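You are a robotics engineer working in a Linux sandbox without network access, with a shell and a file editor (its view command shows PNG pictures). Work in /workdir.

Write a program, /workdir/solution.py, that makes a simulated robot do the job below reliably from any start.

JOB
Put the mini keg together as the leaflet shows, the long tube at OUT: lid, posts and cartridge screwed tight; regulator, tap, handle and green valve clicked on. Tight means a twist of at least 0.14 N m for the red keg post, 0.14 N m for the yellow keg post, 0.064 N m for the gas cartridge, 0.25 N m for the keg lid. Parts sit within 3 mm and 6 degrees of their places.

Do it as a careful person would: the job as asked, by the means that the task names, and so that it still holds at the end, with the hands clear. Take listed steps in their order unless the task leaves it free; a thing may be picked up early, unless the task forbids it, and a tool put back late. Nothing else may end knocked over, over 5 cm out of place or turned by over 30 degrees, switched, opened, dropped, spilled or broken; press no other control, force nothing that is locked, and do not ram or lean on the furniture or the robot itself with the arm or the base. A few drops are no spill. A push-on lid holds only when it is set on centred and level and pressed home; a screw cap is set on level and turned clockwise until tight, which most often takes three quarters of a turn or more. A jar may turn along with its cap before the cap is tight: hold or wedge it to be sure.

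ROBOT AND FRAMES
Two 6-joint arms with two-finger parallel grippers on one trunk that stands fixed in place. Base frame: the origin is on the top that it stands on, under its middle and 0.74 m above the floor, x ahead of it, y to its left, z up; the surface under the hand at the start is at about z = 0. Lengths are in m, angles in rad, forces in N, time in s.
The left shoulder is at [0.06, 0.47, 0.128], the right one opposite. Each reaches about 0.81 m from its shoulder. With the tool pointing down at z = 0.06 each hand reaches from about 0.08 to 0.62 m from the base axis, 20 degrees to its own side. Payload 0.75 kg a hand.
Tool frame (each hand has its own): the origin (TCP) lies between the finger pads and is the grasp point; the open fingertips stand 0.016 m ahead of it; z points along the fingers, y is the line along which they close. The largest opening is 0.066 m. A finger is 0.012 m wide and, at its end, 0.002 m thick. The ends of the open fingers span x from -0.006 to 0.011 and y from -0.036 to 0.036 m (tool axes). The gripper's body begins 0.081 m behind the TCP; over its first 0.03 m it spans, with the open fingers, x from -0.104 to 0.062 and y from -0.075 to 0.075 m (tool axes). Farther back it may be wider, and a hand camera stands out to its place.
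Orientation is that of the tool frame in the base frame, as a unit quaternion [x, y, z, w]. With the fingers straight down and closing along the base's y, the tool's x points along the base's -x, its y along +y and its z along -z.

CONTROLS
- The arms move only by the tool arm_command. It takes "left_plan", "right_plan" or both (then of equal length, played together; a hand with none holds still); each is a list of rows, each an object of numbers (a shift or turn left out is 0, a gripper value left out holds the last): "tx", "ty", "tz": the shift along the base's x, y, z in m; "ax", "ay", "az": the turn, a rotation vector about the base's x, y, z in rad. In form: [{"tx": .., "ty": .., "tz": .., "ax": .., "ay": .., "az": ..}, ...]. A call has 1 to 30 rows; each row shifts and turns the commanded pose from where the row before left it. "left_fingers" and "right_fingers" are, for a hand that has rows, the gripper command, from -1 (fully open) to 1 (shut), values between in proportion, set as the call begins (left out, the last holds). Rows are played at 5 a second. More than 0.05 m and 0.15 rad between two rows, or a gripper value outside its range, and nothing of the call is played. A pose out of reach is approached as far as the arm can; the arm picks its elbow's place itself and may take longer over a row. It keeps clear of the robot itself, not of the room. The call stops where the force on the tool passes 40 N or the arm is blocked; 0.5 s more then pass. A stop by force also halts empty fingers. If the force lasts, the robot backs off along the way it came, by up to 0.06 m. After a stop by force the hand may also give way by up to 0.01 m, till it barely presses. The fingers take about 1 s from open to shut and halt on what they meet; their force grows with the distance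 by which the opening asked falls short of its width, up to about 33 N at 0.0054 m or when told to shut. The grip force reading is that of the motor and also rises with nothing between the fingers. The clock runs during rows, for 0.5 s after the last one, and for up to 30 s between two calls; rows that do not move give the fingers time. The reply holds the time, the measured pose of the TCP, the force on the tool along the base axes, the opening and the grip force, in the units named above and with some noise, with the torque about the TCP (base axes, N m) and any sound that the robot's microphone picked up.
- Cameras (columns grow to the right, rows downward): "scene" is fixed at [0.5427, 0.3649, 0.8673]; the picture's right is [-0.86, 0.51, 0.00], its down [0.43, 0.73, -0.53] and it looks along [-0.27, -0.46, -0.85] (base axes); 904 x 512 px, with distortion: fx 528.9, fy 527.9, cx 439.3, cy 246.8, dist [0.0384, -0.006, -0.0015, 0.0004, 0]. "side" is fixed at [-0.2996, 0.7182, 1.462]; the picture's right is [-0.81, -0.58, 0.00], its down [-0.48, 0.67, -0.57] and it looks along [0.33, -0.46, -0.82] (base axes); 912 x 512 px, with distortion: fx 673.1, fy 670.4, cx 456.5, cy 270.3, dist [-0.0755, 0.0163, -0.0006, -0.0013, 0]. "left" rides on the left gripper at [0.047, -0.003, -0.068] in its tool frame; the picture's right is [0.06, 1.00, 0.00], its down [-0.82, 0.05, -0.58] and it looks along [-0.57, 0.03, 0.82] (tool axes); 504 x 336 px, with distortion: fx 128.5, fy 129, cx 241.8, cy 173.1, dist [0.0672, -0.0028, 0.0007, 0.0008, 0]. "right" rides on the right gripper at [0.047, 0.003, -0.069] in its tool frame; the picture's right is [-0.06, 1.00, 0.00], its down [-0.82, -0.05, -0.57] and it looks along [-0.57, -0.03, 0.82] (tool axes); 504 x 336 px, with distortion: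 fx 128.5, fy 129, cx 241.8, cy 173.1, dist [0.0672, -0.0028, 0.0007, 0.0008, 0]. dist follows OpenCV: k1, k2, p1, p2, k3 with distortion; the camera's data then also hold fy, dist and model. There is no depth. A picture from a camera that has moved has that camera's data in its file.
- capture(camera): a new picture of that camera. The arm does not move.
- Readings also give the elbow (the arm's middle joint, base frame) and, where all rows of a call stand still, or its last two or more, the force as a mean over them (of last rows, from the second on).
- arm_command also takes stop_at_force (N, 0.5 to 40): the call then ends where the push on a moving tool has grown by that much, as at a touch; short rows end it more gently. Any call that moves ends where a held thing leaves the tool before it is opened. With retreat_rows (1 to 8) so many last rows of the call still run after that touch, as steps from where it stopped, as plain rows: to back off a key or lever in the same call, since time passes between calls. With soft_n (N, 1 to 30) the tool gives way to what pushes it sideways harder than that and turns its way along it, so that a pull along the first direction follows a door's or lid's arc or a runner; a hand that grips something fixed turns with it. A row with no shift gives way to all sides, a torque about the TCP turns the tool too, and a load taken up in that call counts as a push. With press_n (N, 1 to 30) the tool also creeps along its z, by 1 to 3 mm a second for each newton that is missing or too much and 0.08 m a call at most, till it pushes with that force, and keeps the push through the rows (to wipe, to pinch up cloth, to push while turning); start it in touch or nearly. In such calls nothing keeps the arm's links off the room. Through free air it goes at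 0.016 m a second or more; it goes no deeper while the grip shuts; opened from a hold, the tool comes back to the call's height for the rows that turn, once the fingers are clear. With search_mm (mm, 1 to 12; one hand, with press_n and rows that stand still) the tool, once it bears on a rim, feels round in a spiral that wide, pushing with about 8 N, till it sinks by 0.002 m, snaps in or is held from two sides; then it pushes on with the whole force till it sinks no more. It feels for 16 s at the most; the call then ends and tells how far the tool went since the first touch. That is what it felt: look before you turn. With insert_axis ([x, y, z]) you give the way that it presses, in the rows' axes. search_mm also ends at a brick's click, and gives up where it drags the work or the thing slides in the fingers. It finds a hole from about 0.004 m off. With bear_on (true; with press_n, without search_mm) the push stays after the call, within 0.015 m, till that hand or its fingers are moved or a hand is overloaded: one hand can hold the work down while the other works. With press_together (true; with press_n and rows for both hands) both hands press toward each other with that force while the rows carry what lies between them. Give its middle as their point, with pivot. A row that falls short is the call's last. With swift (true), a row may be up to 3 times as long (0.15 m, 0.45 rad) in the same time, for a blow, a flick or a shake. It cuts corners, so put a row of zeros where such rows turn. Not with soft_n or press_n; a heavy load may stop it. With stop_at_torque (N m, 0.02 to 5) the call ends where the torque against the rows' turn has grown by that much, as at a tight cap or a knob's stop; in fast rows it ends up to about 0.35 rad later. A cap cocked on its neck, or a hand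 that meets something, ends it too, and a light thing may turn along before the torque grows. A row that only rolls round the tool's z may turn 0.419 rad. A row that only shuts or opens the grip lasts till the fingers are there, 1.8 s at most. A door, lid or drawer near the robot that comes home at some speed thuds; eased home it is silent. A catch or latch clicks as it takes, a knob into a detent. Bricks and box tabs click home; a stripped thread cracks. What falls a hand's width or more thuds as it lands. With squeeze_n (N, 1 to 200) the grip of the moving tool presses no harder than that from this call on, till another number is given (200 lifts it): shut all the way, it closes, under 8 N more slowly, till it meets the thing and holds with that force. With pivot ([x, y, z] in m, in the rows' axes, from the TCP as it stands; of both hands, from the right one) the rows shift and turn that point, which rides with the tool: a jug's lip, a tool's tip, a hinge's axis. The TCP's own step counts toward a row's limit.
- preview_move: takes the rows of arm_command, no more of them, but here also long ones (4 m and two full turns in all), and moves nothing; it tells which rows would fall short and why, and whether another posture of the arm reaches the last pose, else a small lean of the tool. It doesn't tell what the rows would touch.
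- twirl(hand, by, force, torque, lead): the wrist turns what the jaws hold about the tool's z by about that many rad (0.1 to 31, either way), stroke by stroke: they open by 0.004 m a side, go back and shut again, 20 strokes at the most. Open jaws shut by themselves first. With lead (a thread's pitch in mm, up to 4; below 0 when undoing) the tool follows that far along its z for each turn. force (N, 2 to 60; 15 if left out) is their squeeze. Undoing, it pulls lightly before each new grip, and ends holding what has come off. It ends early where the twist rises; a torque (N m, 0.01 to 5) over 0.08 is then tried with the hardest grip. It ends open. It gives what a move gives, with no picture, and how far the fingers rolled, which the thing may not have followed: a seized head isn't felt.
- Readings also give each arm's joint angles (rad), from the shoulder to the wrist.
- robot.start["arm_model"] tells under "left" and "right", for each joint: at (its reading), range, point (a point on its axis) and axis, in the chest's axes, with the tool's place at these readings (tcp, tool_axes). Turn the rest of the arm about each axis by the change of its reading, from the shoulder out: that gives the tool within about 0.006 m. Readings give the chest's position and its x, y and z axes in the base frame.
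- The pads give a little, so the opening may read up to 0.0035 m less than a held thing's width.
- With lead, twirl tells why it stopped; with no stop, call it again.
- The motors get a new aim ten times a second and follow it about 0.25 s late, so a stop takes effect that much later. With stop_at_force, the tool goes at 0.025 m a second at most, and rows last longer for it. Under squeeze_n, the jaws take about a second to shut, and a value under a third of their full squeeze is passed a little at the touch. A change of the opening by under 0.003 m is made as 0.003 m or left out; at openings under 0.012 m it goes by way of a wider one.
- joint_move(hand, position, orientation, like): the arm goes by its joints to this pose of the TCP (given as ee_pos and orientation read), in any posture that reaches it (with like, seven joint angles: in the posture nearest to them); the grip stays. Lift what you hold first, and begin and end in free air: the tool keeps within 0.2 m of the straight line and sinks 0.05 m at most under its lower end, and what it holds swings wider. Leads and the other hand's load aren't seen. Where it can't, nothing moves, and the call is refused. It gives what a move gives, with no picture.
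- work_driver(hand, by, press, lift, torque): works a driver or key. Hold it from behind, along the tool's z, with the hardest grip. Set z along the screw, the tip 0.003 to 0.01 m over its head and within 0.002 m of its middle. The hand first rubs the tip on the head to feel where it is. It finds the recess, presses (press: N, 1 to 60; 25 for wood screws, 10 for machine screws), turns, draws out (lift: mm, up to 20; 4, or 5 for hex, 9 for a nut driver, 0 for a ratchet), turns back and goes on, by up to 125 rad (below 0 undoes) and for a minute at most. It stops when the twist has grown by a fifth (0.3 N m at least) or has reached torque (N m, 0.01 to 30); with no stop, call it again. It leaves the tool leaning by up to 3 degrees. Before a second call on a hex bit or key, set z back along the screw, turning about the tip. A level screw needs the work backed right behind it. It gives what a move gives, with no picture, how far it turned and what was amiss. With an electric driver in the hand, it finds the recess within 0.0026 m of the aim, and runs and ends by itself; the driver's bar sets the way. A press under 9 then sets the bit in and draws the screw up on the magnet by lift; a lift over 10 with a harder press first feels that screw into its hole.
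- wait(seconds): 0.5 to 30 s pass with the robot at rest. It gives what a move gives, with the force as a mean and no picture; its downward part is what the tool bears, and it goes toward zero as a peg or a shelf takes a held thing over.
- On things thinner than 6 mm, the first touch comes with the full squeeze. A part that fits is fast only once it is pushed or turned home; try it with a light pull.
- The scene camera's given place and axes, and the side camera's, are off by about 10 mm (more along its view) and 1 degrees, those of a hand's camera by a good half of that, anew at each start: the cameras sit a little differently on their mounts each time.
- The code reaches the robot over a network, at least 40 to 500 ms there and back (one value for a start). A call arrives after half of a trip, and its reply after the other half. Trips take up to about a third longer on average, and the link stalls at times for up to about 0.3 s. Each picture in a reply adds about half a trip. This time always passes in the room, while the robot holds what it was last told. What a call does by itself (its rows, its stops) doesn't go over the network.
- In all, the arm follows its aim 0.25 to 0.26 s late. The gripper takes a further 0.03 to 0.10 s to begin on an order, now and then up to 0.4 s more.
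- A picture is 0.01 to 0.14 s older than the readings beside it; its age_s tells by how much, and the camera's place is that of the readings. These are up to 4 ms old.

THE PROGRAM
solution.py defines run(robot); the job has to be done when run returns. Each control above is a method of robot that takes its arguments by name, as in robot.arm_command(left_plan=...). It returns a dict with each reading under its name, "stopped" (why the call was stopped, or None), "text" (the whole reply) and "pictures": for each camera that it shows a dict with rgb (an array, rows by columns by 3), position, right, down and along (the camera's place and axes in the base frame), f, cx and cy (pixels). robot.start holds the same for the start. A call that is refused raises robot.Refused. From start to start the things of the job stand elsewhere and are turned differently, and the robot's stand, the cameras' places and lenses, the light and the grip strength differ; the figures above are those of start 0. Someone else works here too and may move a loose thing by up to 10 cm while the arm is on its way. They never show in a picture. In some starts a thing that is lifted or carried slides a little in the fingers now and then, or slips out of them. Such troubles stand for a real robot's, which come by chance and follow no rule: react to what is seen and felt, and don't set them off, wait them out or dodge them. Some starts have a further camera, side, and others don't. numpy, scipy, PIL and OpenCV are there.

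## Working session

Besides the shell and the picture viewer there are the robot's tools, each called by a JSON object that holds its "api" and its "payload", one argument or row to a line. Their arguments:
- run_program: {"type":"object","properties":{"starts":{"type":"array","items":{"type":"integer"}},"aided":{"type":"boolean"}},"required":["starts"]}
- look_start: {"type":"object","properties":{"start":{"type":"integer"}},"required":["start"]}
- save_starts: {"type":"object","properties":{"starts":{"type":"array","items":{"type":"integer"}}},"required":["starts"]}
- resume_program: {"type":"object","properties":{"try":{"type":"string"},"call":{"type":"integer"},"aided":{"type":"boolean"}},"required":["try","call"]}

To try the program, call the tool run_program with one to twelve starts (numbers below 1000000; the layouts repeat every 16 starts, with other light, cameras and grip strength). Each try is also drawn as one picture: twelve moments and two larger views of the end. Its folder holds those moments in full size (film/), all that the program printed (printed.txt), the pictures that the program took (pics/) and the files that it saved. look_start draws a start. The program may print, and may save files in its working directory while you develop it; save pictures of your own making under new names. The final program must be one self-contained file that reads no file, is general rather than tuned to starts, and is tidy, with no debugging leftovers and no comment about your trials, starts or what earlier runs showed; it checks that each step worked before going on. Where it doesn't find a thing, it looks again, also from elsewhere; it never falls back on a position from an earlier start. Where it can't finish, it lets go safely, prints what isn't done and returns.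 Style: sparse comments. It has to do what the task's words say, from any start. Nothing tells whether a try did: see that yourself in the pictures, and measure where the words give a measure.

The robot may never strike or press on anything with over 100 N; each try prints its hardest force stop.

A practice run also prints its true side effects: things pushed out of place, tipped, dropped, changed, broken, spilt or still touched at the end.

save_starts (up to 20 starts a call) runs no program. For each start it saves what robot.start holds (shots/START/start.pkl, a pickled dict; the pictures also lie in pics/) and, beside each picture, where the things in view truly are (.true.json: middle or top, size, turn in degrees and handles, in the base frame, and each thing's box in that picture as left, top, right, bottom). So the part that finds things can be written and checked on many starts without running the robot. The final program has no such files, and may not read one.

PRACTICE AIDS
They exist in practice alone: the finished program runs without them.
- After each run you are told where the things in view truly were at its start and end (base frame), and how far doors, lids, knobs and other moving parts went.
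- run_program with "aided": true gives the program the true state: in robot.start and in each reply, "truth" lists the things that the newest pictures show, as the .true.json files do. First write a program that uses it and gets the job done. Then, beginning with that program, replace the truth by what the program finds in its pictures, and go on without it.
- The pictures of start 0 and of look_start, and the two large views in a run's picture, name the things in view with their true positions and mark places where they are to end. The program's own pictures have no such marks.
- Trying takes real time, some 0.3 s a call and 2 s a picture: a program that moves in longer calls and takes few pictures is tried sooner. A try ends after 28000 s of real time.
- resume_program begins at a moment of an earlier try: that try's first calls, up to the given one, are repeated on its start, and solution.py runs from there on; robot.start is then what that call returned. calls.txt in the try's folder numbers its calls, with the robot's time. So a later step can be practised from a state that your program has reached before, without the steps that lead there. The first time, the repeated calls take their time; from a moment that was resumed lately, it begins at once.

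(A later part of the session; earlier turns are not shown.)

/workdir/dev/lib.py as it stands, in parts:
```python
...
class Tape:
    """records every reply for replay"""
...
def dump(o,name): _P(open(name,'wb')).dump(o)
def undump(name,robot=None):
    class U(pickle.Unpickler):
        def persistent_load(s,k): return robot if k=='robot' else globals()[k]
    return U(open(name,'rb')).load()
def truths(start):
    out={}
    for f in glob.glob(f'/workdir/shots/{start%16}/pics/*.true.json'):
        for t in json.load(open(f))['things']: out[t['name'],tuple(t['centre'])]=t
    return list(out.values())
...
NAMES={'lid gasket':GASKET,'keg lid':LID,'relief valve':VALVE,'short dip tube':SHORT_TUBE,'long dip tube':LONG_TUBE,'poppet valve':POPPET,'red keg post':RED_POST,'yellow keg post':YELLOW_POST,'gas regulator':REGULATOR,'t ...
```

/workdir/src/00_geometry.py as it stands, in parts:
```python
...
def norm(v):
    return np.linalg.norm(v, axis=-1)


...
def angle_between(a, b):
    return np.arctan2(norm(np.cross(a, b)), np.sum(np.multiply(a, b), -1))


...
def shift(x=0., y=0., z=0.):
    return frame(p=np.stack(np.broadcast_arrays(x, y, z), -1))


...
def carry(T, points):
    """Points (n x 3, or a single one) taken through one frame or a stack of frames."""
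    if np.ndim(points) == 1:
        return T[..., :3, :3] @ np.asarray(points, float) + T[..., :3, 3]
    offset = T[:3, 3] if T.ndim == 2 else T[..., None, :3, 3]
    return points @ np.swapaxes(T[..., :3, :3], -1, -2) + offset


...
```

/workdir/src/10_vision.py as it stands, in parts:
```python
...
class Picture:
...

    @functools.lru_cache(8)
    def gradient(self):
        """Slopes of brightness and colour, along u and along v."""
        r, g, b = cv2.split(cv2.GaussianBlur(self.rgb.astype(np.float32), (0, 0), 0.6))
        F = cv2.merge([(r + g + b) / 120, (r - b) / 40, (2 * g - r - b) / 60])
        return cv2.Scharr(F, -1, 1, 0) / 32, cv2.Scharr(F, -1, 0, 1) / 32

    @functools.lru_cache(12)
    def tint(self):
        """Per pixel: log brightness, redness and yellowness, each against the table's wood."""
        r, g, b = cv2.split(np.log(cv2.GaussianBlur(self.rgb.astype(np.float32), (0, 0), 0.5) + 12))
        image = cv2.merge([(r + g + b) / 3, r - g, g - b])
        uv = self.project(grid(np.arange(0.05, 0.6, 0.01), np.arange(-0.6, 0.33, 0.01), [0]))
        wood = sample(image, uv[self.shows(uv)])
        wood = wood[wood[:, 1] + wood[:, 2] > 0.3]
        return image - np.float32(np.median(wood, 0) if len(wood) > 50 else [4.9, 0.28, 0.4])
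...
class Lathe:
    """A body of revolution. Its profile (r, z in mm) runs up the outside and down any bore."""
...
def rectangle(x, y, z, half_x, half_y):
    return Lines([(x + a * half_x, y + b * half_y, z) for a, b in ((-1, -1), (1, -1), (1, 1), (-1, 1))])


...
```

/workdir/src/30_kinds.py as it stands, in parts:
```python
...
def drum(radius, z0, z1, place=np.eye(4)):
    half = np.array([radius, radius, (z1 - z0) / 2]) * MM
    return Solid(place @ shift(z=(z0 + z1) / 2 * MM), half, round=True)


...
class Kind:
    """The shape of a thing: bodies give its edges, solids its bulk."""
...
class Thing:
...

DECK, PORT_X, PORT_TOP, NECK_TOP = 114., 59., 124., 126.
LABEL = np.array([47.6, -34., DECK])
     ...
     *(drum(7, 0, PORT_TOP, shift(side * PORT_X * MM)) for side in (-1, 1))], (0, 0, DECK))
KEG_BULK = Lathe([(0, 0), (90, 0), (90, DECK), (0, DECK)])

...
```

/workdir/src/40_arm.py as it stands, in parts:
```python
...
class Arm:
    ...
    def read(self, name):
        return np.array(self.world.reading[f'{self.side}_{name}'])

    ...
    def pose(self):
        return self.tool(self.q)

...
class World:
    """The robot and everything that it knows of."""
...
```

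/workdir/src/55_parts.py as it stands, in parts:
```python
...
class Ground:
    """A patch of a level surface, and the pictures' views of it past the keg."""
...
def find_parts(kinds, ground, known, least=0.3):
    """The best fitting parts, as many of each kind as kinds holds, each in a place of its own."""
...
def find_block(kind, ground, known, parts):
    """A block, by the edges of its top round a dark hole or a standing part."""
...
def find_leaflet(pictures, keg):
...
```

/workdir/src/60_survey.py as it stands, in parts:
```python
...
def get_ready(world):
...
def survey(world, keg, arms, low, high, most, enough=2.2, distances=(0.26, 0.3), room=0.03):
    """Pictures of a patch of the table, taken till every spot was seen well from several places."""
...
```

View /workdir/tmp/a.png

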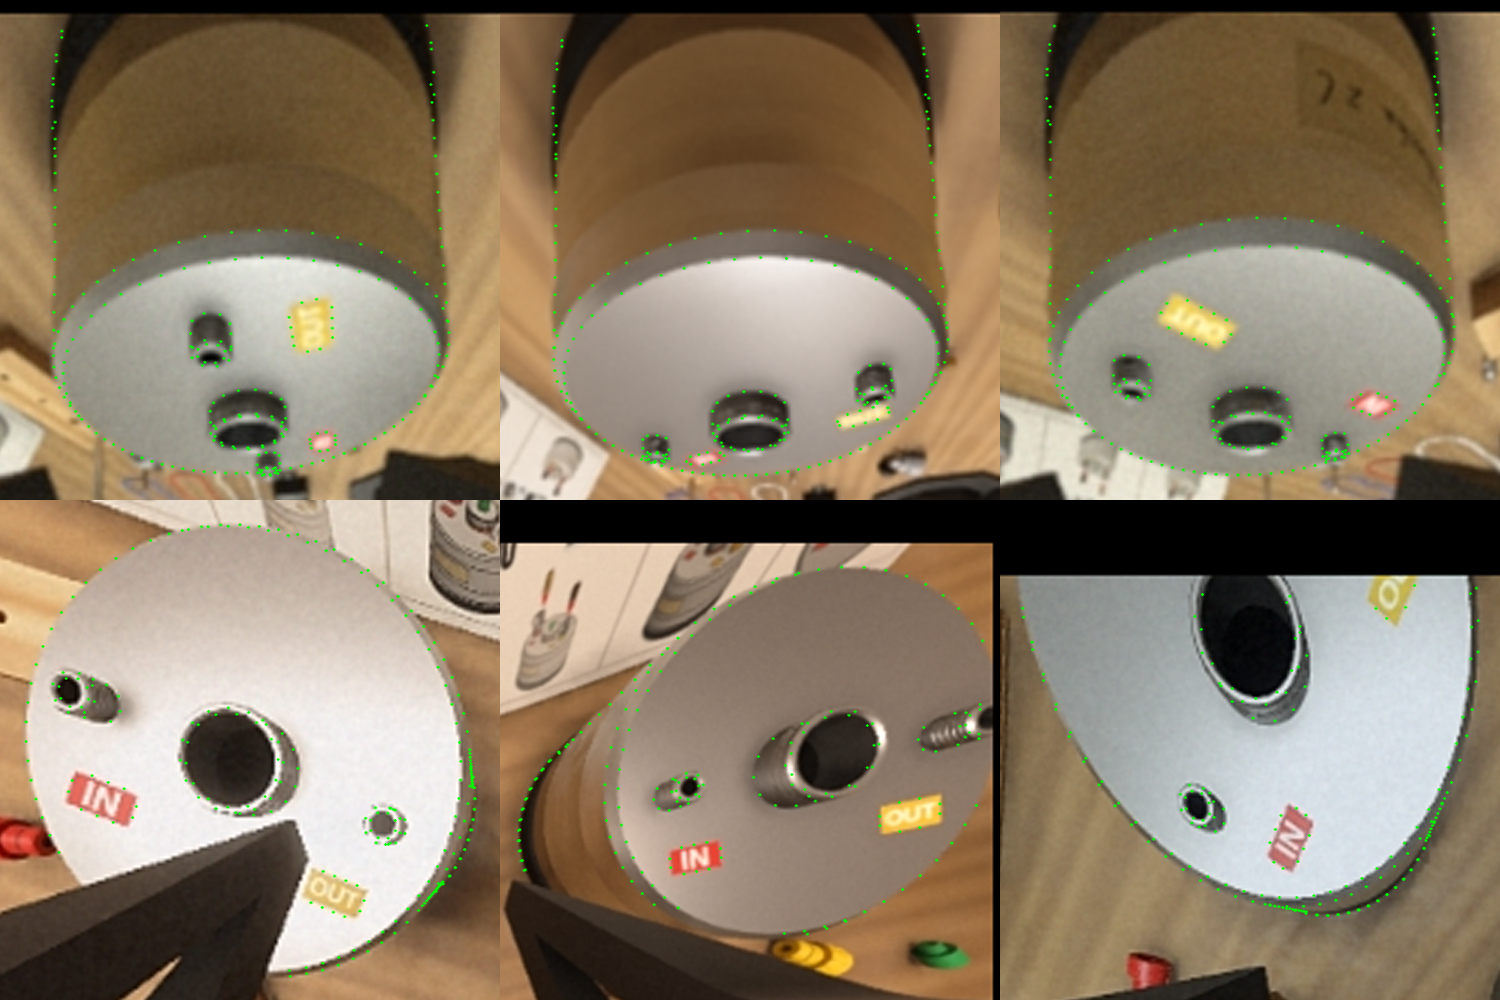

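```bash
cd /workdir; python3 - <<'E'
s=open('src/30_kinds.py').read()
a=s.index("DECK, PORT_X"); b=s.index("KEG_BULK")
s=s[:a]+'''DECK, PORT_X, PORT_TOP, NECK_TOP = 114., 58., 124., 126.
LABEL = np.array([47.5, -34., DECK])
PORT = [(7, DECK), (7, PORT_TOP), (4.7, PORT_TOP), (4.7, 90)]
KEG = Kind('keg', [
    Lathe([(0, 0), (87.6, 0), (87.6, 12), (86, 12), (86, 109.6), (82.2, DECK), (18.2, DECK),
           (18.2, NECK_TOP), (16.2, NECK_TOP), (16.2, 60)], soft=(2, 3, 9)),
    *(Lathe(PORT, place=shift(side * PORT_X * MM), soft=(3,)) for side in (-1, 1)),
    *(rectangle(*LABEL * [side, 1, 1], 12.2, 7) for side in (-1, 1))],
    [drum(88, 0, 14), drum(86, 0, DECK), drum(18, 0, NECK_TOP),
     *(drum(7, 0, PORT_TOP, shift(side * PORT_X * MM)) for side in (-1, 1))], (0, 0, DECK))
'''+s[b:]
open('src/30_kinds.py','w').write(s)
E
cat > solution.py <<'E'
import sys; sys.path.insert(0,'/workdir/dev')
from lib import *
def run(robot):
    robot=Tape(robot); w=World(robot); t0=time.process_time()
    keg,sights,unknown=get_ready(w); t1=w.reading['clock']
    pics=survey(w,keg,w.arms,WORK_LOW,WORK_HIGH,10)
    print('keg',keg.pose[:2,3],t1,w.reading['clock'],len(pics),time.process_time()-t0,time.time()-robot.t0,robot.n)
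    dump(dict(w=w,keg=keg,sights=sights,pics=pics,n=robot.n),'state.pkl')
E
python3 -c "
import sys; sys.path.insert(0,'/workdir/dev')
from lib import *"
```

```text
(no output)
```

{"api": "run_program", "payload": {
  "starts": [16,18,19,21,22,24,25,26,28,29,30,31]
}}

```text
start 16: the program ran to its end; ended at 173 s after 91 calls; force stops 0; side effects: none; picture: runs/010_start16/film.png
truly, at the start (base frame, m): mini keg middle [0.326, -0.062, 0.063], turned -90.0 degrees; short dip tube middle [0.519, 0.19, 0.018], turned -118.0 degrees; long dip tube middle [0.419, 0.212, 0.057], turned -100.0 degrees; poppet valve middle [0.361, 0.274, 0.013], turned -21.0 degrees; poppet valve middle [0.138, 0.19, 0.013], turned 131.0 degrees; lid gasket middle [0.328, -0.399, 0.003], turned 13.0 degrees; keg lid middle [0.258, -0.274, 0.007], turned 99.0 degrees; relief valve middle [0.459, -0.069, 0.009], turned 28.0 degrees; red keg post middle [0.312, 0.104, 0.013], turned -96.0 degrees; yellow keg post middle [0.283, -0.195, 0.013], turned 162.0 degrees; gas regulator middle [0.173, 0.004, 0.014], turned 138.0 degrees; tap coupler middle [0.175, -0.092, 0.01], turned -13.0 degrees; tap handle middle [0.356, -0.291, 0.011], turned -148.0 degrees; gas cartridge middle [0.253, 0.101, 0.036], turned -80.0 degrees; cartridge block middle [0.253, 0.101, 0.015], turned -80.0 degrees; tube block middle [0.41, 0.159, 0.011], turned -100.0 degrees
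truly, at the end (base frame, m): mini keg middle [0.326, -0.062, 0.063], turned -90.0 degrees; short dip tube middle [0.519, 0.19, 0.018], turned -118.0 degrees; long dip tube middle [0.419, 0.212, 0.057], turned -100.0 degrees; poppet valve middle [0.361, 0.274, 0.013], turned -21.0 degrees; poppet valve middle [0.138, 0.19, 0.013], turned 131.0 degrees; lid gasket middle [0.328, -0.399, 0.003], turned 13.0 degrees; keg lid middle [0.258, -0.274, 0.007], turned 99.0 degrees; relief valve middle [0.459, -0.069, 0.009], turned 28.0 degrees; red keg post middle [0.312, 0.104, 0.013], turned -96.0 degrees; yellow keg post middle [0.283, -0.195, 0.013], turned 162.0 degrees; gas regulator middle [0.173, 0.004, 0.014], turned 138.0 degrees; tap coupler middle [0.175, -0.092, 0.01], turned -13.0 degrees; tap handle middle [0.356, -0.291, 0.011], turned -148.0 degrees; gas cartridge middle [0.253, 0.101, 0.036], turned -80.0 degrees; white lead middle [0.329, 0.384, 0.003]; white plug middle [0.309, 0.481, 0.006], turned -180.0 degrees
right calib 2.2 2.7 11 0.51
left calib 2.2 3.0 22 0.49
keg [ 0.323  -0.0662] 112.0 173.4 17 9.113764256 133.32769894599915 91

start 18: the program ran to its end; ended at 177 s after 97 calls; force stops 0; side effects: none; picture: runs/010_start18/film.png
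truly, at the start (base frame, m): mini keg middle [0.327, -0.052, 0.063], turned -87.0 degrees; short dip tube middle [0.402, 0.2, 0.022], turned -95.0 degrees; long dip tube middle [0.405, 0.236, 0.057], turned -95.0 degrees; poppet valve middle [0.484, 0.227, 0.013], turned -59.0 degrees; poppet valve middle [0.417, 0.299, 0.013], turned -62.0 degrees; lid gasket middle [0.131, -0.066, 0.003], turned 152.0 degrees; keg lid middle [0.212, -0.377, 0.007], turned 72.0 degrees; relief valve middle [0.165, -0.061, 0.01], turned 6.0 degrees; red keg post middle [0.314, 0.124, 0.013], turned -9.0 degrees; yellow keg post middle [0.218, -0.297, 0.013], turned -42.0 degrees; gas regulator middle [0.286, 0.196, 0.014], turned 42.0 degrees; tap coupler middle [0.448, -0.326, 0.01], turned 19.0 degrees; tap handle middle [0.181, -0.199, 0.011], turned -108.0 degrees; gas cartridge middle [0.11, 0.173, 0.009], turned 35.0 degrees; cartridge block middle [0.218, 0.15, 0.015], turned -90.0 degrees; tube block middle [0.4, 0.182, 0.011], turned -95.0 degrees
truly, at the end (base frame, m): mini keg middle [0.327, -0.052, 0.063], turned -87.0 degrees; short dip tube middle [0.402, 0.2, 0.022], turned -95.0 degrees; long dip tube middle [0.405, 0.236, 0.057], turned -95.0 degrees; poppet valve middle [0.484, 0.227, 0.013], turned -59.0 degrees; poppet valve middle [0.417, 0.299, 0.013], turned -62.0 degrees; lid gasket middle [0.131, -0.066, 0.003], turned 152.0 degrees; keg lid middle [0.212, -0.377, 0.007], turned 72.0 degrees; relief valve middle [0.165, -0.061, 0.01], turned 6.0 degrees; red keg post middle [0.314, 0.124, 0.013], turned -9.0 degrees; yellow keg post middle [0.218, -0.297, 0.013], turned -42.0 degrees; gas regulator middle [0.286, 0.196, 0.014], turned 42.0 degrees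; tap coupler middle [0.448, -0.326, 0.01], turned 19.0 degrees; tap handle middle [0.181, -0.199, 0.011], turned -108.0 degrees; gas cartridge middle [0.11, 0.173, 0.009], turned 35.0 degrees; white plug middle [0.309, 0.481, 0.006], turned 180.0 degrees; white lead middle [0.329, 0.384, 0.003]
right calib 2.1 3.2 11 0.55
left calib 1.6 4.2 22 0.55
keg [ 0.3302 -0.052 ] 103.6 176.6 20 9.349163437 137.9319987297058 97

start 19: the program ran to its end; ended at 191 s after 91 calls; force stops 0; side effects: none; picture: runs/010_start19/film.png
truly, at the start (base frame, m): mini keg middle [0.317, -0.113, 0.063], turned -94.0 degrees; short dip tube middle [0.28, 0.11, 0.018], turned 163.0 degrees; long dip tube middle [0.432, 0.136, 0.057], turned -103.0 degrees; poppet valve middle [0.466, -0.128, 0.013], turned -83.0 degrees; poppet valve middle [0.186, -0.099, 0.013], turned 108.0 degrees; lid gasket middle [0.206, -0.301, 0.003], turned 92.0 degrees; keg lid middle [0.16, -0.206, 0.007], turned 101.0 degrees; relief valve middle [0.457, -0.027, 0.009], turned 93.0 degrees; red keg post middle [0.226, 0.022, 0.013], turned -103.0 degrees; yellow keg post middle [0.226, -0.238, 0.017], turned -84.0 degrees; gas regulator middle [0.308, 0.17, 0.014], turned 111.0 degrees; tap coupler middle [0.384, -0.427, 0.01], turned 64.0 degrees; tap handle middle [0.307, -0.278, 0.011], turned -15.0 degrees; gas cartridge middle [0.13, 0.068, 0.009], turned -84.0 degrees; pear brew jar middle [0.432, 0.532, 0.061], turned -90.0 degrees; white plug middle [0.309, 0.431, 0.006], turned -180.0 degrees
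truly, at the end (base frame, m): mini keg middle [0.317, -0.113, 0.063], turned -94.0 degrees; short dip tube middle [0.28, 0.11, 0.018], turned 163.0 degrees; long dip tube middle [0.432, 0.136, 0.057], turned -103.0 degrees; poppet valve middle [0.466, -0.128, 0.013], turned -83.0 degrees; poppet valve middle [0.186, -0.099, 0.013], turned 108.0 degrees; lid gasket middle [0.206, -0.301, 0.003], turned 92.0 degrees; keg lid middle [0.16, -0.206, 0.007], turned 101.0 degrees; relief valve middle [0.457, -0.027, 0.009], turned 93.0 degrees; red keg post middle [0.226, 0.022, 0.013], turned -103.0 degrees; yellow keg post middle [0.226, -0.238, 0.017], turned -84.0 degrees; gas regulator middle [0.308, 0.17, 0.014], turned 111.0 degrees; tap coupler middle [0.384, -0.427, 0.01], turned 64.0 degrees; tap handle middle [0.307, -0.278, 0.011], turned -15.0 degrees; gas cartridge middle [0.13, 0.068, 0.009], turned -84.0 degrees; pear brew jar middle [0.432, 0.532, 0.061], turned -90.0 degrees; white plug middle [0.309, 0.431, 0.006], turned -180.0 degrees
right calib 2.1 3.2 11 0.46
left calib 1.6 3.1 22 0.5
keg [ 0.3152 -0.1118] 120.0 191.4 16 9.293617410000001 143.37360501289368 91

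start 21: the program ran to its end; ended at 220 s after 96 calls; force stops 0; side effects: none; picture: runs/010_start21/film.png
truly, at the start (base frame, m): mini keg middle [0.29, -0.089, 0.063], turned -89.0 degrees; short dip tube middle [0.46, 0.174, 0.018], turned 94.0 degrees; long dip tube middle [0.398, 0.198, 0.057], turned -93.0 degrees; poppet valve middle [0.149, 0.125, 0.013], turned 27.0 degrees; poppet valve middle [0.471, 0.05, 0.013], turned -68.0 degrees; lid gasket middle [0.108, -0.062, 0.003], turned 71.0 degrees; keg lid middle [0.359, -0.278, 0.007], turned -23.0 degrees; relief valve middle [0.33, -0.394, 0.009], turned 99.0 degrees; red keg post middle [0.308, 0.065, 0.013], turned -126.0 degrees; yellow keg post middle [0.14, -0.176, 0.013], turned -102.0 degrees; gas regulator middle [0.228, 0.071, 0.014], turned -120.0 degrees; tap coupler middle [0.182, -0.318, 0.01], turned -8.0 degrees; tap handle middle [0.443, -0.097, 0.011], turned -3.0 degrees; gas cartridge middle [0.153, 0.051, 0.036], turned -123.0 degrees; pear brew jar middle [0.432, 0.582, 0.061], turned -90.0 degrees; red plug middle [0.381, 0.481, 0.007], turned -180.0 degrees
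truly, at the end (base frame, m): mini keg middle [0.29, -0.089, 0.063], turned -89.0 degrees; short dip tube middle [0.46, 0.174, 0.018], turned 94.0 degrees; long dip tube middle [0.398, 0.198, 0.057], turned -93.0 degrees; poppet valve middle [0.149, 0.125, 0.013], turned 27.0 degrees; poppet valve middle [0.471, 0.05, 0.013], turned -68.0 degrees; lid gasket middle [0.108, -0.062, 0.003], turned 71.0 degrees; keg lid middle [0.359, -0.278, 0.007], turned -23.0 degrees; relief valve middle [0.33, -0.394, 0.009], turned 99.0 degrees; red keg post middle [0.308, 0.065, 0.013], turned -126.0 degrees; yellow keg post middle [0.14, -0.176, 0.013], turned -102.0 degrees; gas regulator middle [0.228, 0.071, 0.014], turned -120.0 degrees; tap coupler middle [0.182, -0.318, 0.01], turned -8.0 degrees; tap handle middle [0.443, -0.097, 0.011], turned -3.0 degrees; gas cartridge middle [0.153, 0.051, 0.036], turned -123.0 degrees; white plug middle [0.309, 0.481, 0.006], turned -180.0 degrees; white plug middle [0.349, 0.481, 0.006], turned -180.0 degrees
right calib 1.7 2.6 11 0.55
left calib 1.6 2.6 22 0.55
keg [ 0.2933 -0.0871] 122.7 220.2 20 9.625945274 165.65471959114075 96

start 22: the program ran to its end; ended at 177 s after 94 calls; force stops 0; side effects: none; picture: runs/010_start22/film.png
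truly, at the start (base frame, m): mini keg middle [0.349, -0.107, 0.063], turned -88.0 degrees; short dip tube middle [0.303, 0.155, 0.018], turned -27.0 degrees; long dip tube middle [0.454, 0.134, 0.057], turned -91.0 degrees; poppet valve middle [0.223, 0.139, 0.013], turned 0.0 degrees; poppet valve middle [0.492, -0.205, 0.013], turned 148.0 degrees; lid gasket middle [0.522, -0.427, 0.003], turned -64.0 degrees; keg lid middle [0.342, -0.308, 0.007], turned 9.0 degrees; relief valve middle [0.395, -0.435, 0.009], turned 72.0 degrees; red keg post middle [0.363, 0.064, 0.013], turned 130.0 degrees; yellow keg post middle [0.176, -0.19, 0.013], turned 10.0 degrees; gas regulator middle [0.2, -0.115, 0.014], turned -63.0 degrees; tap coupler middle [0.256, -0.387, 0.01], turned -140.0 degrees; tap handle middle [0.423, -0.33, 0.011], turned -46.0 degrees; gas cartridge middle [0.152, -0.023, 0.009], turned -37.0 degrees; pear brew jar middle [0.482, 0.532, 0.061], turned -90.0 degrees; white plug middle [0.399, 0.431, 0.006], turned -180.0 degrees
truly, at the end (base frame, m): mini keg middle [0.349, -0.107, 0.063], turned -88.0 degrees; short dip tube middle [0.303, 0.155, 0.018], turned -27.0 degrees; long dip tube middle [0.454, 0.134, 0.057], turned -91.0 degrees; poppet valve middle [0.223, 0.139, 0.013], turned 0.0 degrees; poppet valve middle [0.492, -0.205, 0.013], turned 148.0 degrees; lid gasket middle [0.522, -0.427, 0.003], turned -64.0 degrees; keg lid middle [0.342, -0.308, 0.007], turned 9.0 degrees; relief valve middle [0.395, -0.435, 0.009], turned 72.0 degrees; red keg post middle [0.363, 0.064, 0.013], turned 130.0 degrees; yellow keg post middle [0.176, -0.19, 0.013], turned 10.0 degrees; gas regulator middle [0.2, -0.115, 0.014], turned -63.0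 degrees; tap coupler middle [0.256, -0.387, 0.01], turned -140.0 degrees; tap handle middle [0.423, -0.33, 0.011], turned -46.0 degrees; gas cartridge middle [0.152, -0.023, 0.009], turned -37.0 degrees; white plug middle [0.359, 0.431, 0.006], turned -180.0 degrees; pear brew jar middle [0.482, 0.532, 0.061], turned -90.0 degrees
right calib 2.0 2.7 11 0.57
left calib 2.2 4.9 22 0.5
keg [ 0.3457 -0.1065] 108.0 177.3 17 9.494023258999999 135.85413432121277 94

start 24: the program ran to its end; ended at 169 s after 90 calls; force stops 0; side effects: none; picture: runs/010_start24/film.png
truly, at the start (base frame, m): mini keg middle [0.298, -0.06, 0.063], turned -90.0 degrees; short dip tube middle [0.382, 0.252, 0.018], turned 178.0 degrees; long dip tube middle [0.398, 0.204, 0.057], turned -90.0 degrees; poppet valve middle [0.455, 0.159, 0.013], turned -173.0 degrees; poppet valve middle [0.22, 0.249, 0.013], turned -154.0 degrees; lid gasket middle [0.111, -0.182, 0.003], turned 105.0 degrees; keg lid middle [0.403, -0.304, 0.007], turned -91.0 degrees; relief valve middle [0.42, -0.031, 0.009], turned 125.0 degrees; red keg post middle [0.33, 0.116, 0.013], turned -22.0 degrees; yellow keg post middle [0.175, -0.091, 0.013], turned 109.0 degrees; gas regulator middle [0.279, 0.265, 0.014], turned 32.0 degrees; tap coupler middle [0.401, -0.401, 0.01], turned -153.0 degrees; tap handle middle [0.234, -0.264, 0.011], turned -38.0 degrees; gas cartridge middle [0.132, 0.214, 0.009], turned 161.0 degrees; valve block middle [0.428, -0.2, 0.008], turned -90.0 degrees; cartridge block middle [0.218, 0.15, 0.015], turned -90.0 degrees
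truly, at the end (base frame, m): mini keg middle [0.298, -0.06, 0.063], turned -90.0 degrees; short dip tube middle [0.382, 0.252, 0.018], turned 178.0 degrees; long dip tube middle [0.398, 0.204, 0.057], turned -90.0 degrees; poppet valve middle [0.455, 0.159, 0.013], turned -173.0 degrees; lid gasket middle [0.111, -0.182, 0.003], turned 105.0 degrees; keg lid middle [0.403, -0.304, 0.007], turned -91.0 degrees; relief valve middle [0.42, -0.031, 0.009], turned 125.0 degrees; red keg post middle [0.33, 0.116, 0.013], turned -22.0 degrees; yellow keg post middle [0.175, -0.091, 0.013], turned 109.0 degrees; gas regulator middle [0.279, 0.265, 0.014], turned 32.0 degrees; tap coupler middle [0.401, -0.401, 0.01], turned -153.0 degrees; tap handle middle [0.234, -0.264, 0.011], turned -38.0 degrees; gas cartridge middle [0.132, 0.214, 0.009], turned 161.0 degrees; white lead middle [0.329, 0.384, 0.003]; white plug middle [0.309, 0.481, 0.006], turned -180.0 degrees; white plug middle [0.349, 0.481, 0.006], turned -180.0 degrees
right calib 1.6 3.1 11 0.51
left calib 1.6 3.2 22 0.51
keg [ 0.2977 -0.0625] 103.8 169.3 16 9.223339378 133.58828234672546 90

start 25: the program ran to its end; ended at 198 s after 99 calls; force stops 0; side effects: none; picture: runs/010_start25/film.png
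truly, at the start (base frame, m): mini keg middle [0.346, -0.119, 0.063], turned -94.0 degrees; short dip tube middle [0.581, 0.184, 0.018], turned -46.0 degrees; long dip tube middle [0.407, 0.16, 0.057], turned -83.0 degrees; poppet valve middle [0.465, 0.015, 0.013], turned 80.0 degrees; poppet valve middle [0.489, 0.092, 0.013], turned 123.0 degrees; lid gasket middle [0.187, -0.392, 0.003], turned -43.0 degrees; keg lid middle [0.357, -0.401, 0.007], turned 29.0 degrees; relief valve middle [0.172, -0.233, 0.009], turned 41.0 degrees; red keg post middle [0.333, 0.022, 0.013], turned -84.0 degrees; yellow keg post middle [0.128, -0.176, 0.013], turned -39.0 degrees; gas regulator middle [0.186, -0.081, 0.014], turned -7.0 degrees; tap coupler middle [0.455, -0.466, 0.01], turned -3.0 degrees; tap handle middle [0.496, -0.144, 0.011], turned -32.0 degrees; gas cartridge middle [0.115, 0.087, 0.009], turned -164.0 degrees; cartridge block middle [0.268, 0.1, 0.015], turned -90.0 degrees; tube block middle [0.413, 0.107, 0.011], turned -83.0 degrees
truly, at the end (base frame, m): mini keg middle [0.346, -0.119, 0.063], turned -94.0 degrees; short dip tube middle [0.581, 0.184, 0.018], turned -46.0 degrees; long dip tube middle [0.407, 0.16, 0.057], turned -83.0 degrees; poppet valve middle [0.465, 0.015, 0.013], turned 80.0 degrees; poppet valve middle [0.489, 0.092, 0.013], turned 123.0 degrees; lid gasket middle [0.187, -0.392, 0.003], turned -43.0 degrees; keg lid middle [0.357, -0.401, 0.007], turned 29.0 degrees; relief valve middle [0.172, -0.233, 0.009], turned 41.0 degrees; red keg post middle [0.333, 0.022, 0.013], turned -84.0 degrees; yellow keg post middle [0.128, -0.176, 0.013], turned -39.0 degrees; gas regulator middle [0.186, -0.081, 0.014], turned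 -7.0 degrees; tap coupler middle [0.455, -0.466, 0.01], turned -3.0 degrees; tap handle middle [0.496, -0.144, 0.011], turned -32.0 degrees; gas cartridge middle [0.115, 0.087, 0.009], turned -164.0 degrees; white plug middle [0.359, 0.431, 0.006], turned -180.0 degrees; pear brew jar middle [0.482, 0.532, 0.061], turned -90.0 degrees
right calib 2.2 2.7 11 0.57
left calib 1.9 2.7 22 0.56
keg [ 0.3447 -0.1145] 118.4 198.2 19 9.469856524 153.61145114898682 99

start 26: the program ran to its end; ended at 173 s after 97 calls; force stops 0; side effects: none; picture: runs/010_start26/film.png
truly, at the start (base frame, m): mini keg middle [0.414, -0.109, 0.063], turned -166.0 degrees; short dip tube middle [0.461, 0.139, 0.018], turned 143.0 degrees; long dip tube middle [0.422, 0.167, 0.057], turned -84.0 degrees; poppet valve middle [0.212, 0.024, 0.013], turned -109.0 degrees; poppet valve middle [0.521, 0.205, 0.013], turned 97.0 degrees; lid gasket middle [0.136, -0.211, 0.003], turned -19.0 degrees; keg lid middle [0.387, -0.28, 0.007], turned -95.0 degrees; relief valve middle [0.518, 0.054, 0.009], turned 97.0 degrees; red keg post middle [0.234, -0.023, 0.013], turned -170.0 degrees; yellow keg post middle [0.243, -0.176, 0.013], turned -149.0 degrees; gas regulator middle [0.15, -0.11, 0.014], turned -83.0 degrees; tap coupler middle [0.382, -0.42, 0.01], turned -51.0 degrees; tap handle middle [0.243, -0.362, 0.011], turned -40.0 degrees; gas cartridge middle [0.175, 0.091, 0.009], turned -77.0 degrees; pear brew jar middle [0.482, 0.532, 0.061], turned -90.0 degrees; white plug middle [0.399, 0.431, 0.006], turned -180.0 degrees
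truly, at the end (base frame, m): mini keg middle [0.414, -0.109, 0.063], turned -166.0 degrees; short dip tube middle [0.461, 0.139, 0.018], turned 143.0 degrees; long dip tube middle [0.422, 0.167, 0.057], turned -84.0 degrees; poppet valve middle [0.212, 0.024, 0.013], turned -109.0 degrees; poppet valve middle [0.521, 0.205, 0.013], turned 97.0 degrees; lid gasket middle [0.136, -0.211, 0.003], turned -19.0 degrees; keg lid middle [0.387, -0.28, 0.007], turned -95.0 degrees; relief valve middle [0.518, 0.054, 0.009], turned 97.0 degrees; red keg post middle [0.234, -0.023, 0.013], turned -170.0 degrees; yellow keg post middle [0.243, -0.176, 0.013], turned -149.0 degrees; gas regulator middle [0.15, -0.11, 0.014], turned -83.0 degrees; tap coupler middle [0.382, -0.42, 0.01], turned -51.0 degrees; tap handle middle [0.243, -0.362, 0.011], turned -40.0 degrees; gas cartridge middle [0.175, 0.091, 0.009], turned -77.0 degrees; white plug middle [0.359, 0.431, 0.006], turned -180.0 degrees; white plug middle [0.399, 0.431, 0.006], turned -180.0 degrees
right calib 1.9 2.7 11 0.56
left calib 2.0 2.9 22 0.53
keg [ 0.4149 -0.1087] 92.5 173.4 20 9.43542132 137.46272897720337 97

start 28: the program ran to its end; ended at 197 s after 92 calls; force stops 0; side effects: none; picture: runs/010_start28/film.png
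truly, at the start (base frame, m): mini keg middle [0.298, -0.081, 0.063], turned -86.0 degrees; short dip tube middle [0.458, 0.22, 0.018], turned 59.0 degrees; long dip tube middle [0.398, 0.204, 0.057], turned -90.0 degrees; poppet valve middle [0.218, 0.08, 0.013], turned -25.0 degrees; poppet valve middle [0.451, -0.035, 0.013], turned 174.0 degrees; lid gasket middle [0.096, -0.011, 0.003], turned -47.0 degrees; keg lid middle [0.258, -0.364, 0.007], turned 163.0 degrees; relief valve middle [0.439, -0.096, 0.009], turned -148.0 degrees; red keg post middle [0.334, 0.071, 0.013], turned 52.0 degrees; yellow keg post middle [0.302, -0.293, 0.013], turned -144.0 degrees; gas regulator middle [0.295, 0.208, 0.014], turned 91.0 degrees; tap coupler middle [0.363, -0.314, 0.01], turned -120.0 degrees; tap handle middle [0.116, -0.318, 0.011], turned -93.0 degrees; gas cartridge middle [0.288, 0.132, 0.009], turned 22.0 degrees; pear brew jar middle [0.432, 0.582, 0.061], turned -90.0 degrees; red plug middle [0.381, 0.481, 0.007], turned -180.0 degrees
truly, at the end (base frame, m): mini keg middle [0.298, -0.081, 0.063], turned -86.0 degrees; short dip tube middle [0.458, 0.22, 0.018], turned 59.0 degrees; long dip tube middle [0.398, 0.204, 0.057], turned -90.0 degrees; poppet valve middle [0.218, 0.08, 0.013], turned -25.0 degrees; poppet valve middle [0.451, -0.035, 0.013], turned 174.0 degrees; lid gasket middle [0.096, -0.011, 0.003], turned -47.0 degrees; keg lid middle [0.258, -0.364, 0.007], turned 163.0 degrees; relief valve middle [0.439, -0.096, 0.009], turned -148.0 degrees; red keg post middle [0.334, 0.071, 0.013], turned 52.0 degrees; yellow keg post middle [0.302, -0.293, 0.013], turned -144.0 degrees; gas regulator middle [0.295, 0.208, 0.014], turned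 91.0 degrees; tap coupler middle [0.363, -0.314, 0.01], turned -120.0 degrees; tap handle middle [0.116, -0.318, 0.011], turned -93.0 degrees; gas cartridge middle [0.288, 0.132, 0.009], turned 22.0 degrees; white lead middle [0.329, 0.384, 0.003]; white plug middle [0.309, 0.481, 0.006], turned -180.0 degrees
right calib 2.4 3.4 11 0.55
left calib 2.1 3.5 22 0.53
keg [ 0.2978 -0.0814] 118.1 197.1 18 9.279282088 148.29707980155945 92

start 29: the program ran to its end; ended at 182 s after 92 calls; force stops 0; side effects: none; picture: runs/010_start29/film.png
truly, at the start (base frame, m): mini keg middle [0.318, -0.063, 0.063], turned -95.0 degrees; short dip tube middle [0.283, 0.162, 0.018], turned 46.0 degrees; long dip tube middle [0.401, 0.218, 0.057], turned -76.0 degrees; poppet valve middle [0.233, 0.094, 0.013], turned -20.0 degrees; poppet valve middle [0.446, -0.078, 0.013], turned -179.0 degrees; lid gasket middle [0.248, -0.366, 0.003], turned 140.0 degrees; keg lid middle [0.248, -0.274, 0.007], turned -65.0 degrees; relief valve middle [0.242, -0.377, 0.01], turned 9.0 degrees; red keg post middle [0.303, 0.072, 0.013], turned 150.0 degrees; yellow keg post middle [0.115, -0.102, 0.013], turned 20.0 degrees; gas regulator middle [0.161, 0.046, 0.014], turned 111.0 degrees; tap coupler middle [0.527, -0.349, 0.01], turned -15.0 degrees; tap handle middle [0.131, -0.243, 0.011], turned 114.0 degrees; gas cartridge middle [0.212, 0.235, 0.009], turned -64.0 degrees; pear brew jar middle [0.432, 0.582, 0.061], turned -90.0 degrees; red plug middle [0.381, 0.481, 0.007], turned -180.0 degrees
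truly, at the end (base frame, m): mini keg middle [0.318, -0.063, 0.063], turned -95.0 degrees; short dip tube middle [0.283, 0.162, 0.018], turned 46.0 degrees; long dip tube middle [0.401, 0.218, 0.057], turned -76.0 degrees; poppet valve middle [0.233, 0.094, 0.013], turned -20.0 degrees; poppet valve middle [0.446, -0.078, 0.013], turned -179.0 degrees; lid gasket middle [0.248, -0.366, 0.003], turned 140.0 degrees; keg lid middle [0.248, -0.274, 0.007], turned -65.0 degrees; relief valve middle [0.242, -0.377, 0.01], turned 9.0 degrees; red keg post middle [0.303, 0.072, 0.013], turned 150.0 degrees; yellow keg post middle [0.115, -0.102, 0.013], turned 20.0 degrees; gas regulator middle [0.161, 0.046, 0.014], turned 111.0 degrees; tap coupler middle [0.527, -0.349, 0.01], turned -15.0 degrees; tap handle middle [0.131, -0.243, 0.011], turned 114.0 degrees; gas cartridge middle [0.212, 0.235, 0.009], turned -64.0 degrees; white lead middle [0.329, 0.384, 0.003]; white plug middle [0.309, 0.481, 0.006], turned 180.0 degrees
right calib 1.9 3.1 11 0.55
left calib 1.9 3.1 22 0.55
keg [ 0.3183 -0.0652] 110.3 181.8 17 9.408509099 139.7511875629425 92

start 30: the program ran to its end; ended at 216 s after 100 calls; force stops 0; side effects: none; picture: runs/010_start30/film.png
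truly, at the start (base frame, m): mini keg middle [0.359, -0.065, 0.063], turned -94.0 degrees; short dip tube middle [0.385, 0.188, 0.018], turned 47.0 degrees; long dip tube middle [0.418, 0.199, 0.057], turned -82.0 degrees; poppet valve middle [0.301, 0.254, 0.013], turned -11.0 degrees; poppet valve middle [0.482, -0.076, 0.013], turned -92.0 degrees; lid gasket middle [0.387, -0.244, 0.003], turned 150.0 degrees; keg lid middle [0.417, -0.41, 0.007], turned -178.0 degrees; relief valve middle [0.221, -0.036, 0.009], turned 94.0 degrees; red keg post middle [0.297, 0.07, 0.013], turned 15.0 degrees; yellow keg post middle [0.197, -0.254, 0.013], turned -89.0 degrees; gas regulator middle [0.166, -0.016, 0.014], turned -99.0 degrees; tap coupler middle [0.227, -0.395, 0.01], turned 11.0 degrees; tap handle middle [0.225, -0.163, 0.011], turned 84.0 degrees; gas cartridge middle [0.308, 0.135, 0.009], turned -114.0 degrees; white plug middle [0.399, 0.481, 0.006], turned -180.0 degrees; red plug middle [0.431, 0.481, 0.007], turned -180.0 degrees
truly, at the end (base frame, m): mini keg middle [0.359, -0.065, 0.063], turned -94.0 degrees; short dip tube middle [0.385, 0.188, 0.018], turned 47.0 degrees; long dip tube middle [0.418, 0.199, 0.057], turned -82.0 degrees; poppet valve middle [0.301, 0.254, 0.013], turned -11.0 degrees; poppet valve middle [0.482, -0.076, 0.013], turned -92.0 degrees; lid gasket middle [0.387, -0.244, 0.003], turned 150.0 degrees; keg lid middle [0.417, -0.41, 0.007], turned -178.0 degrees; relief valve middle [0.221, -0.036, 0.009], turned 94.0 degrees; red keg post middle [0.297, 0.07, 0.013], turned 15.0 degrees; yellow keg post middle [0.197, -0.254, 0.013], turned -89.0 degrees; gas regulator middle [0.166, -0.016, 0.014], turned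 -99.0 degrees; tap coupler middle [0.227, -0.395, 0.01], turned 11.0 degrees; tap handle middle [0.225, -0.163, 0.011], turned 84.0 degrees; gas cartridge middle [0.308, 0.135, 0.009], turned -114.0 degrees; white plug middle [0.359, 0.481, 0.006], turned 180.0 degrees; white lead middle [0.379, 0.384, 0.003]
right calib 1.4 2.3 11 0.59
left calib 1.9 2.8 22 0.53
keg [ 0.36   -0.0663] 127.7 215.4 20 9.290814833 160.4459114074707 100

start 31: the program ran to its end; ended at 227 s after 95 calls; force stops 0; side effects: none; picture: runs/010_start31/film.png
truly, at the start (base frame, m): mini keg middle [0.248, -0.072, 0.063], turned -92.0 degrees; short dip tube middle [0.46, 0.155, 0.018], turned -142.0 degrees; long dip tube middle [0.398, 0.204, 0.057], turned -90.0 degrees; poppet valve middle [0.18, 0.23, 0.013], turned -83.0 degrees; poppet valve middle [0.308, 0.172, 0.013], turned 102.0 degrees; lid gasket middle [0.353, -0.227, 0.003], turned 103.0 degrees; keg lid middle [0.164, -0.278, 0.007], turned -158.0 degrees; relief valve middle [0.454, -0.123, 0.009], turned 18.0 degrees; red keg post middle [0.183, 0.049, 0.013], turned 3.0 degrees; yellow keg post middle [0.27, -0.271, 0.013], turned 22.0 degrees; gas regulator middle [0.304, 0.116, 0.014], turned 133.0 degrees; tap coupler middle [0.387, -0.317, 0.01], turned -138.0 degrees; tap handle middle [0.393, -0.037, 0.011], turned -9.0 degrees; gas cartridge middle [0.142, 0.104, 0.009], turned -169.0 degrees; valve block middle [0.428, -0.2, 0.008], turned -90.0 degrees; cartridge block middle [0.218, 0.15, 0.015], turned -90.0 degrees
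truly, at the end (base frame, m): mini keg middle [0.248, -0.072, 0.063], turned -92.0 degrees; short dip tube middle [0.46, 0.155, 0.018], turned -142.0 degrees; long dip tube middle [0.398, 0.204, 0.057], turned -90.0 degrees; poppet valve middle [0.18, 0.23, 0.013], turned -83.0 degrees; poppet valve middle [0.308, 0.172, 0.013], turned 102.0 degrees; lid gasket middle [0.353, -0.227, 0.003], turned 103.0 degrees; keg lid middle [0.164, -0.278, 0.007], turned -158.0 degrees; relief valve middle [0.454, -0.123, 0.009], turned 18.0 degrees; red keg post middle [0.183, 0.049, 0.013], turned 3.0 degrees; yellow keg post middle [0.27, -0.271, 0.013], turned 22.0 degrees; gas regulator middle [0.304, 0.116, 0.014], turned 133.0 degrees; tap coupler middle [0.387, -0.317, 0.01], turned -138.0 degrees; tap handle middle [0.393, -0.037, 0.011], turned -9.0 degrees; gas cartridge middle [0.142, 0.104, 0.009], turned -169.0 degrees; white lead middle [0.329, 0.384, 0.003]; white plug middle [0.309, 0.481, 0.006], turned 180.0 degrees
right calib 1.8 5.8 11 0.49
left calib 1.7 3.0 22 0.56
keg [ 0.2493 -0.0728] 128.4 227.0 19 9.498576955999999 170.08765316009521 95
```

```bash
cd /workdir; sed -i 's/@functools.lru_cache(12)/@functools.lru_cache(24)/' src/10_vision.py; cat > tmp/d1.py <<'E'
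import sys; sys.path.insert(0,'/workdir/dev')
from lib import *
for s in map(int,sys.argv[1:]):
    S=undump(f'runs/010_start{s}/state.pkl'); t0=time.time(); keg=S['keg']; pics=S['pics']
    f=find_leaflet(pics,keg); leaf=Thing(LEAFLET,f.pose)
    G=Ground(pics,WORK_LOW,WORK_HIGH,keg=keg); known=[S['w'].things[0],keg,leaf]
    parts=find_parts(PARTS,G,known,0.1)
    bl=[]
    for k in BLOCKS: bl.append(find_block(k,G,known+bl,parts))
    print(s,'leaf',f.pose[:3,3].round(3),round(f.score,2),'t',round(time.time()-t0),'blocks',[(round(b.score,2),b.pose[:2,3].round(3).tolist()) for b in bl])
    ok=[]
    for p in parts:
        tr=[t for t in truths(s) if NAMES.get(t['name']) is p.kind]; mid=carry(p.pose,p.kind.middle+[0,-.0175*(p.kind is TAP)-.0035*(p.kind is REGULATOR),0])
        t=min(tr,key=lambda t:norm(mid-t['centre']))
        alt=max([g.score for g in G.guesses if g.kind is p.kind and min(norm(g.middle-t['centre']) for t in tr)>.03],default=0)
        tilt=angle_between(p.pose[:3,2],UP)/DEG; e=(mid-t['centre'])*1e3
        if norm(e)>9 or abs(tilt-t['tilt'])>15: print(f'    BAD {p.kind.name:12}{p.score:.2f}',np.round(p.detail,2),e.round(0),'tilt',round(tilt),t['tilt'],[(round(g.score,2),round(g.pose[2,2])) for g in G.guesses if g.kind is p.kind and norm(g.middle-t['centre'])<.02])
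        else: ok.append(f'{p.kind.name[:4]} {p.score*100:.0f}/{alt*100:.0f}')
    print('   ',len(parts),', '.join(ok))
E
python3 tmp/d1.py 16 18 19 21 22 24 > tmp/s1.txt & python3 tmp/d1.py 25 26 28 29 30 31 > tmp/s2.txt; wait; cat tmp/s1.txt tmp/s2.txt | sed 's/np.float64//g'
```

```text
16 leaf [ 0.488 -0.064  0.007] 0.66 t 14 blocks [((0.78), [0.409, 0.154]), ((0.58), [0.253, 0.098]), ((0.81), [0.424, -0.204])]
    BAD green valve 0.64 [0.81 0.52] [-6. -5.  1.] tilt 0 90 [((0.64), 1), ((0.57), 0), ((0.54), -1)]
    BAD tap         0.36 [0.39 0.34] [-3. -5.  8.] tilt 97 98 [((0.26), 0)]
    13 gask 88/47, lid 86/37, shor 67/33, yell 65/24, popp 60/39, hand 58/11, long 56/25, popp 56/39, red  56/0, cart 49/34, regu 44/31
18 leaf [ 0.476 -0.039  0.006] 0.77 t 15 blocks [((0.84), [0.405, 0.182]), ((0.83), [0.222, 0.15]), ((0.85), [0.432, -0.2])]
    BAD green valve 0.56 [0.82 0.4 ] [ 3.  0. -0.] tilt 90 64 [((0.55), 1), ((0.56), 0), ((0.5), -1)]
    13 lid 85/40, shor 79/41, long 78/22, cart 74/38, popp 70/43, yell 70/34, red  69/0, gask 68/0, popp 61/43, regu 53/34, hand 51/12, tap 50/31
19 leaf [ 0.488 -0.109  0.008] 0.83 t 15 blocks [((0.83), [0.418, 0.085]), ((0.63), [0.215, 0.101]), ((0.85), [0.426, -0.249])]
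    BAD green valve 0.78 [0.89 0.7 ] [-3. -1.  1.] tilt 0 90 [((0.78), 1), ((0.7), 0), ((0.63), -1)]
    13 lid 87/42, yell 74/33, gask 72/52, shor 70/39, popp 69/43, long 68/29, cart 67/35, hand 60/0, red  57/0, regu 56/33, tap 53/30, popp 51/43
21 leaf [ 0.493 -0.059  0.007] 0.65 t 15 blocks [((0.9), [0.397, 0.146]), ((0.63), [0.156, 0.053]), ((0.78), [0.431, -0.199])]
    BAD green valve 0.72 [0.87 0.61] [ 3. -1.  1.] tilt 0 90 [((0.72), 1), ((0.72), 0), ((0.6), -1)]
    13 lid 84/40, shor 80/31, long 79/25, hand 72/0, gask 72/0, yell 71/24, red  68/17, popp 60/46, popp 54/46, regu 50/35, cart 46/33, tap 41/23
22 leaf [ 0.539 -0.111  0.009] 0.54 t 15 blocks [((0.64), [0.45, 0.081]), ((0.42), [0.265, 0.1]), ((0.74), [0.476, -0.25])]
    BAD cartridge   0.22 [0.27 0.18] [-12.  11.  23.] tilt 0 90 []
    13 lid 86/37, gask 83/51, hand 65/17, gree 64/0, shor 63/37, popp 60/47, long 53/28, popp 52/47, tap 50/28, red  49/0, yell 45/26, regu 41/32
24 leaf [ 0.49  -0.064  0.008] 0.86 t 15 blocks [((0.86), [0.4, 0.147]), ((0.83), [0.219, 0.148]), ((0.84), [0.427, -0.204])]
    BAD green valve 0.67 [0.85 0.54] [ 1. -6.  1.] tilt 0 90 [((0.67), 1), ((0.63), 0), ((0.55), -1)]
    BAD tap         0.44 [0.51 0.4 ] [-3. -3.  8.] tilt 97 98 [((0.34), 1), ((0.25), 0), ((0.44), 0)]
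    13 lid 84/40, cart 69/34, shor 69/35, gask 63/47, popp 62/50, long 61/29, red  59/0, hand 59/0, yell 56/26, popp 52/50, regu 49/32
25 leaf [ 0.541 -0.104  0.007] 0.75 t 15 blocks [((0.87), [0.411, 0.112]), ((0.81), [0.265, 0.103]), ((0.82), [0.48, -0.244])]
    BAD tap         0.42 [0.55 0.33] [5. 8. 7.] tilt 98 98 [((0.37), 1), ((0.25), 0), ((0.42), 0)]
    13 lid 89/41, cart 79/35, shor 71/38, gask 69/54, red  68/0, long 66/32, yell 66/31, popp 61/47, gree 60/0, hand 60/18, popp 58/47, regu 48/29
26 leaf [ 0.543 -0.111  0.007] 0.75 t 15 blocks [((0.88), [0.431, 0.114]), ((0.85), [0.27, 0.101]), ((0.79), [0.48, -0.25])]
    13 lid 83/40, long 73/31, cart 71/32, hand 70/0, gask 70/51, red  68/0, shor 66/39, gree 63/0, yell 62/26, popp 57/53, tap 53/30, regu 43/34, popp 42/53
28 leaf [ 0.478 -0.047  0.006] 0.73 t 15 blocks [((0.88), [0.397, 0.151]), ((0.9), [0.217, 0.149]), ((0.86), [0.429, -0.2])]
    13 lid 83/42, shor 82/40, cart 79/38, long 71/26, red  68/15, yell 67/34, popp 66/55, gree 61/0, hand 60/21, popp 59/55, regu 55/34, tap 47/20, gask 44/17
29 leaf [ 0.491 -0.065  0.007] 0.77 t 15 blocks [((0.9), [0.417, 0.162]), ((0.9), [0.22, 0.148]), ((0.82), [0.427, -0.203])]
    13 shor 84/36, lid 83/42, gask 78/48, long 77/21, cart 71/36, hand 70/0, popp 64/54, red  64/0, yell 62/27, gree 60/0, popp 57/54, regu 48/33, tap 41/16
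30 leaf [ 0.529 -0.156  0.007] 0.64 t 15 blocks [((0.83), [0.426, 0.144]), ((0.74), [0.269, 0.149]), ((0.8), [0.48, -0.202])]
    BAD green valve 0.65 [0.82 0.53] [ 2. -4.  1.] tilt 0 90 [((0.65), 1), ((0.64), 0), ((0.55), -1)]
    BAD poppet      0.43 [0.67 0.28] [224.  60.  -8.] tilt 90 0 [((0.64), 1), ((0.29), 0)]
    BAD cartridge   0.41 [0.38 0.46] [12. 19. 23.] tilt 0 90 []
    13 shor 82/34, lid 81/38, long 75/24, yell 67/28, red  67/0, popp 64/43, gask 63/20, hand 59/15, regu 50/32, tap 41/25
31 leaf [ 0.492 -0.061  0.006] 0.59 t 15 blocks [((0.88), [0.402, 0.149]), ((0.8), [0.221, 0.15]), ((0.8), [0.429, -0.201])]
    BAD green valve 0.65 [0.84 0.53] [-2. -1.  1.] tilt 0 90 [((0.65), 1), ((0.64), 0), ((0.54), -1)]
    13 lid 83/39, cart 70/43, shor 70/38, hand 70/5, gask 66/0, yell 65/33, long 64/31, popp 61/45, red  56/0, popp 53/45, regu 53/34, tap 50/29
```

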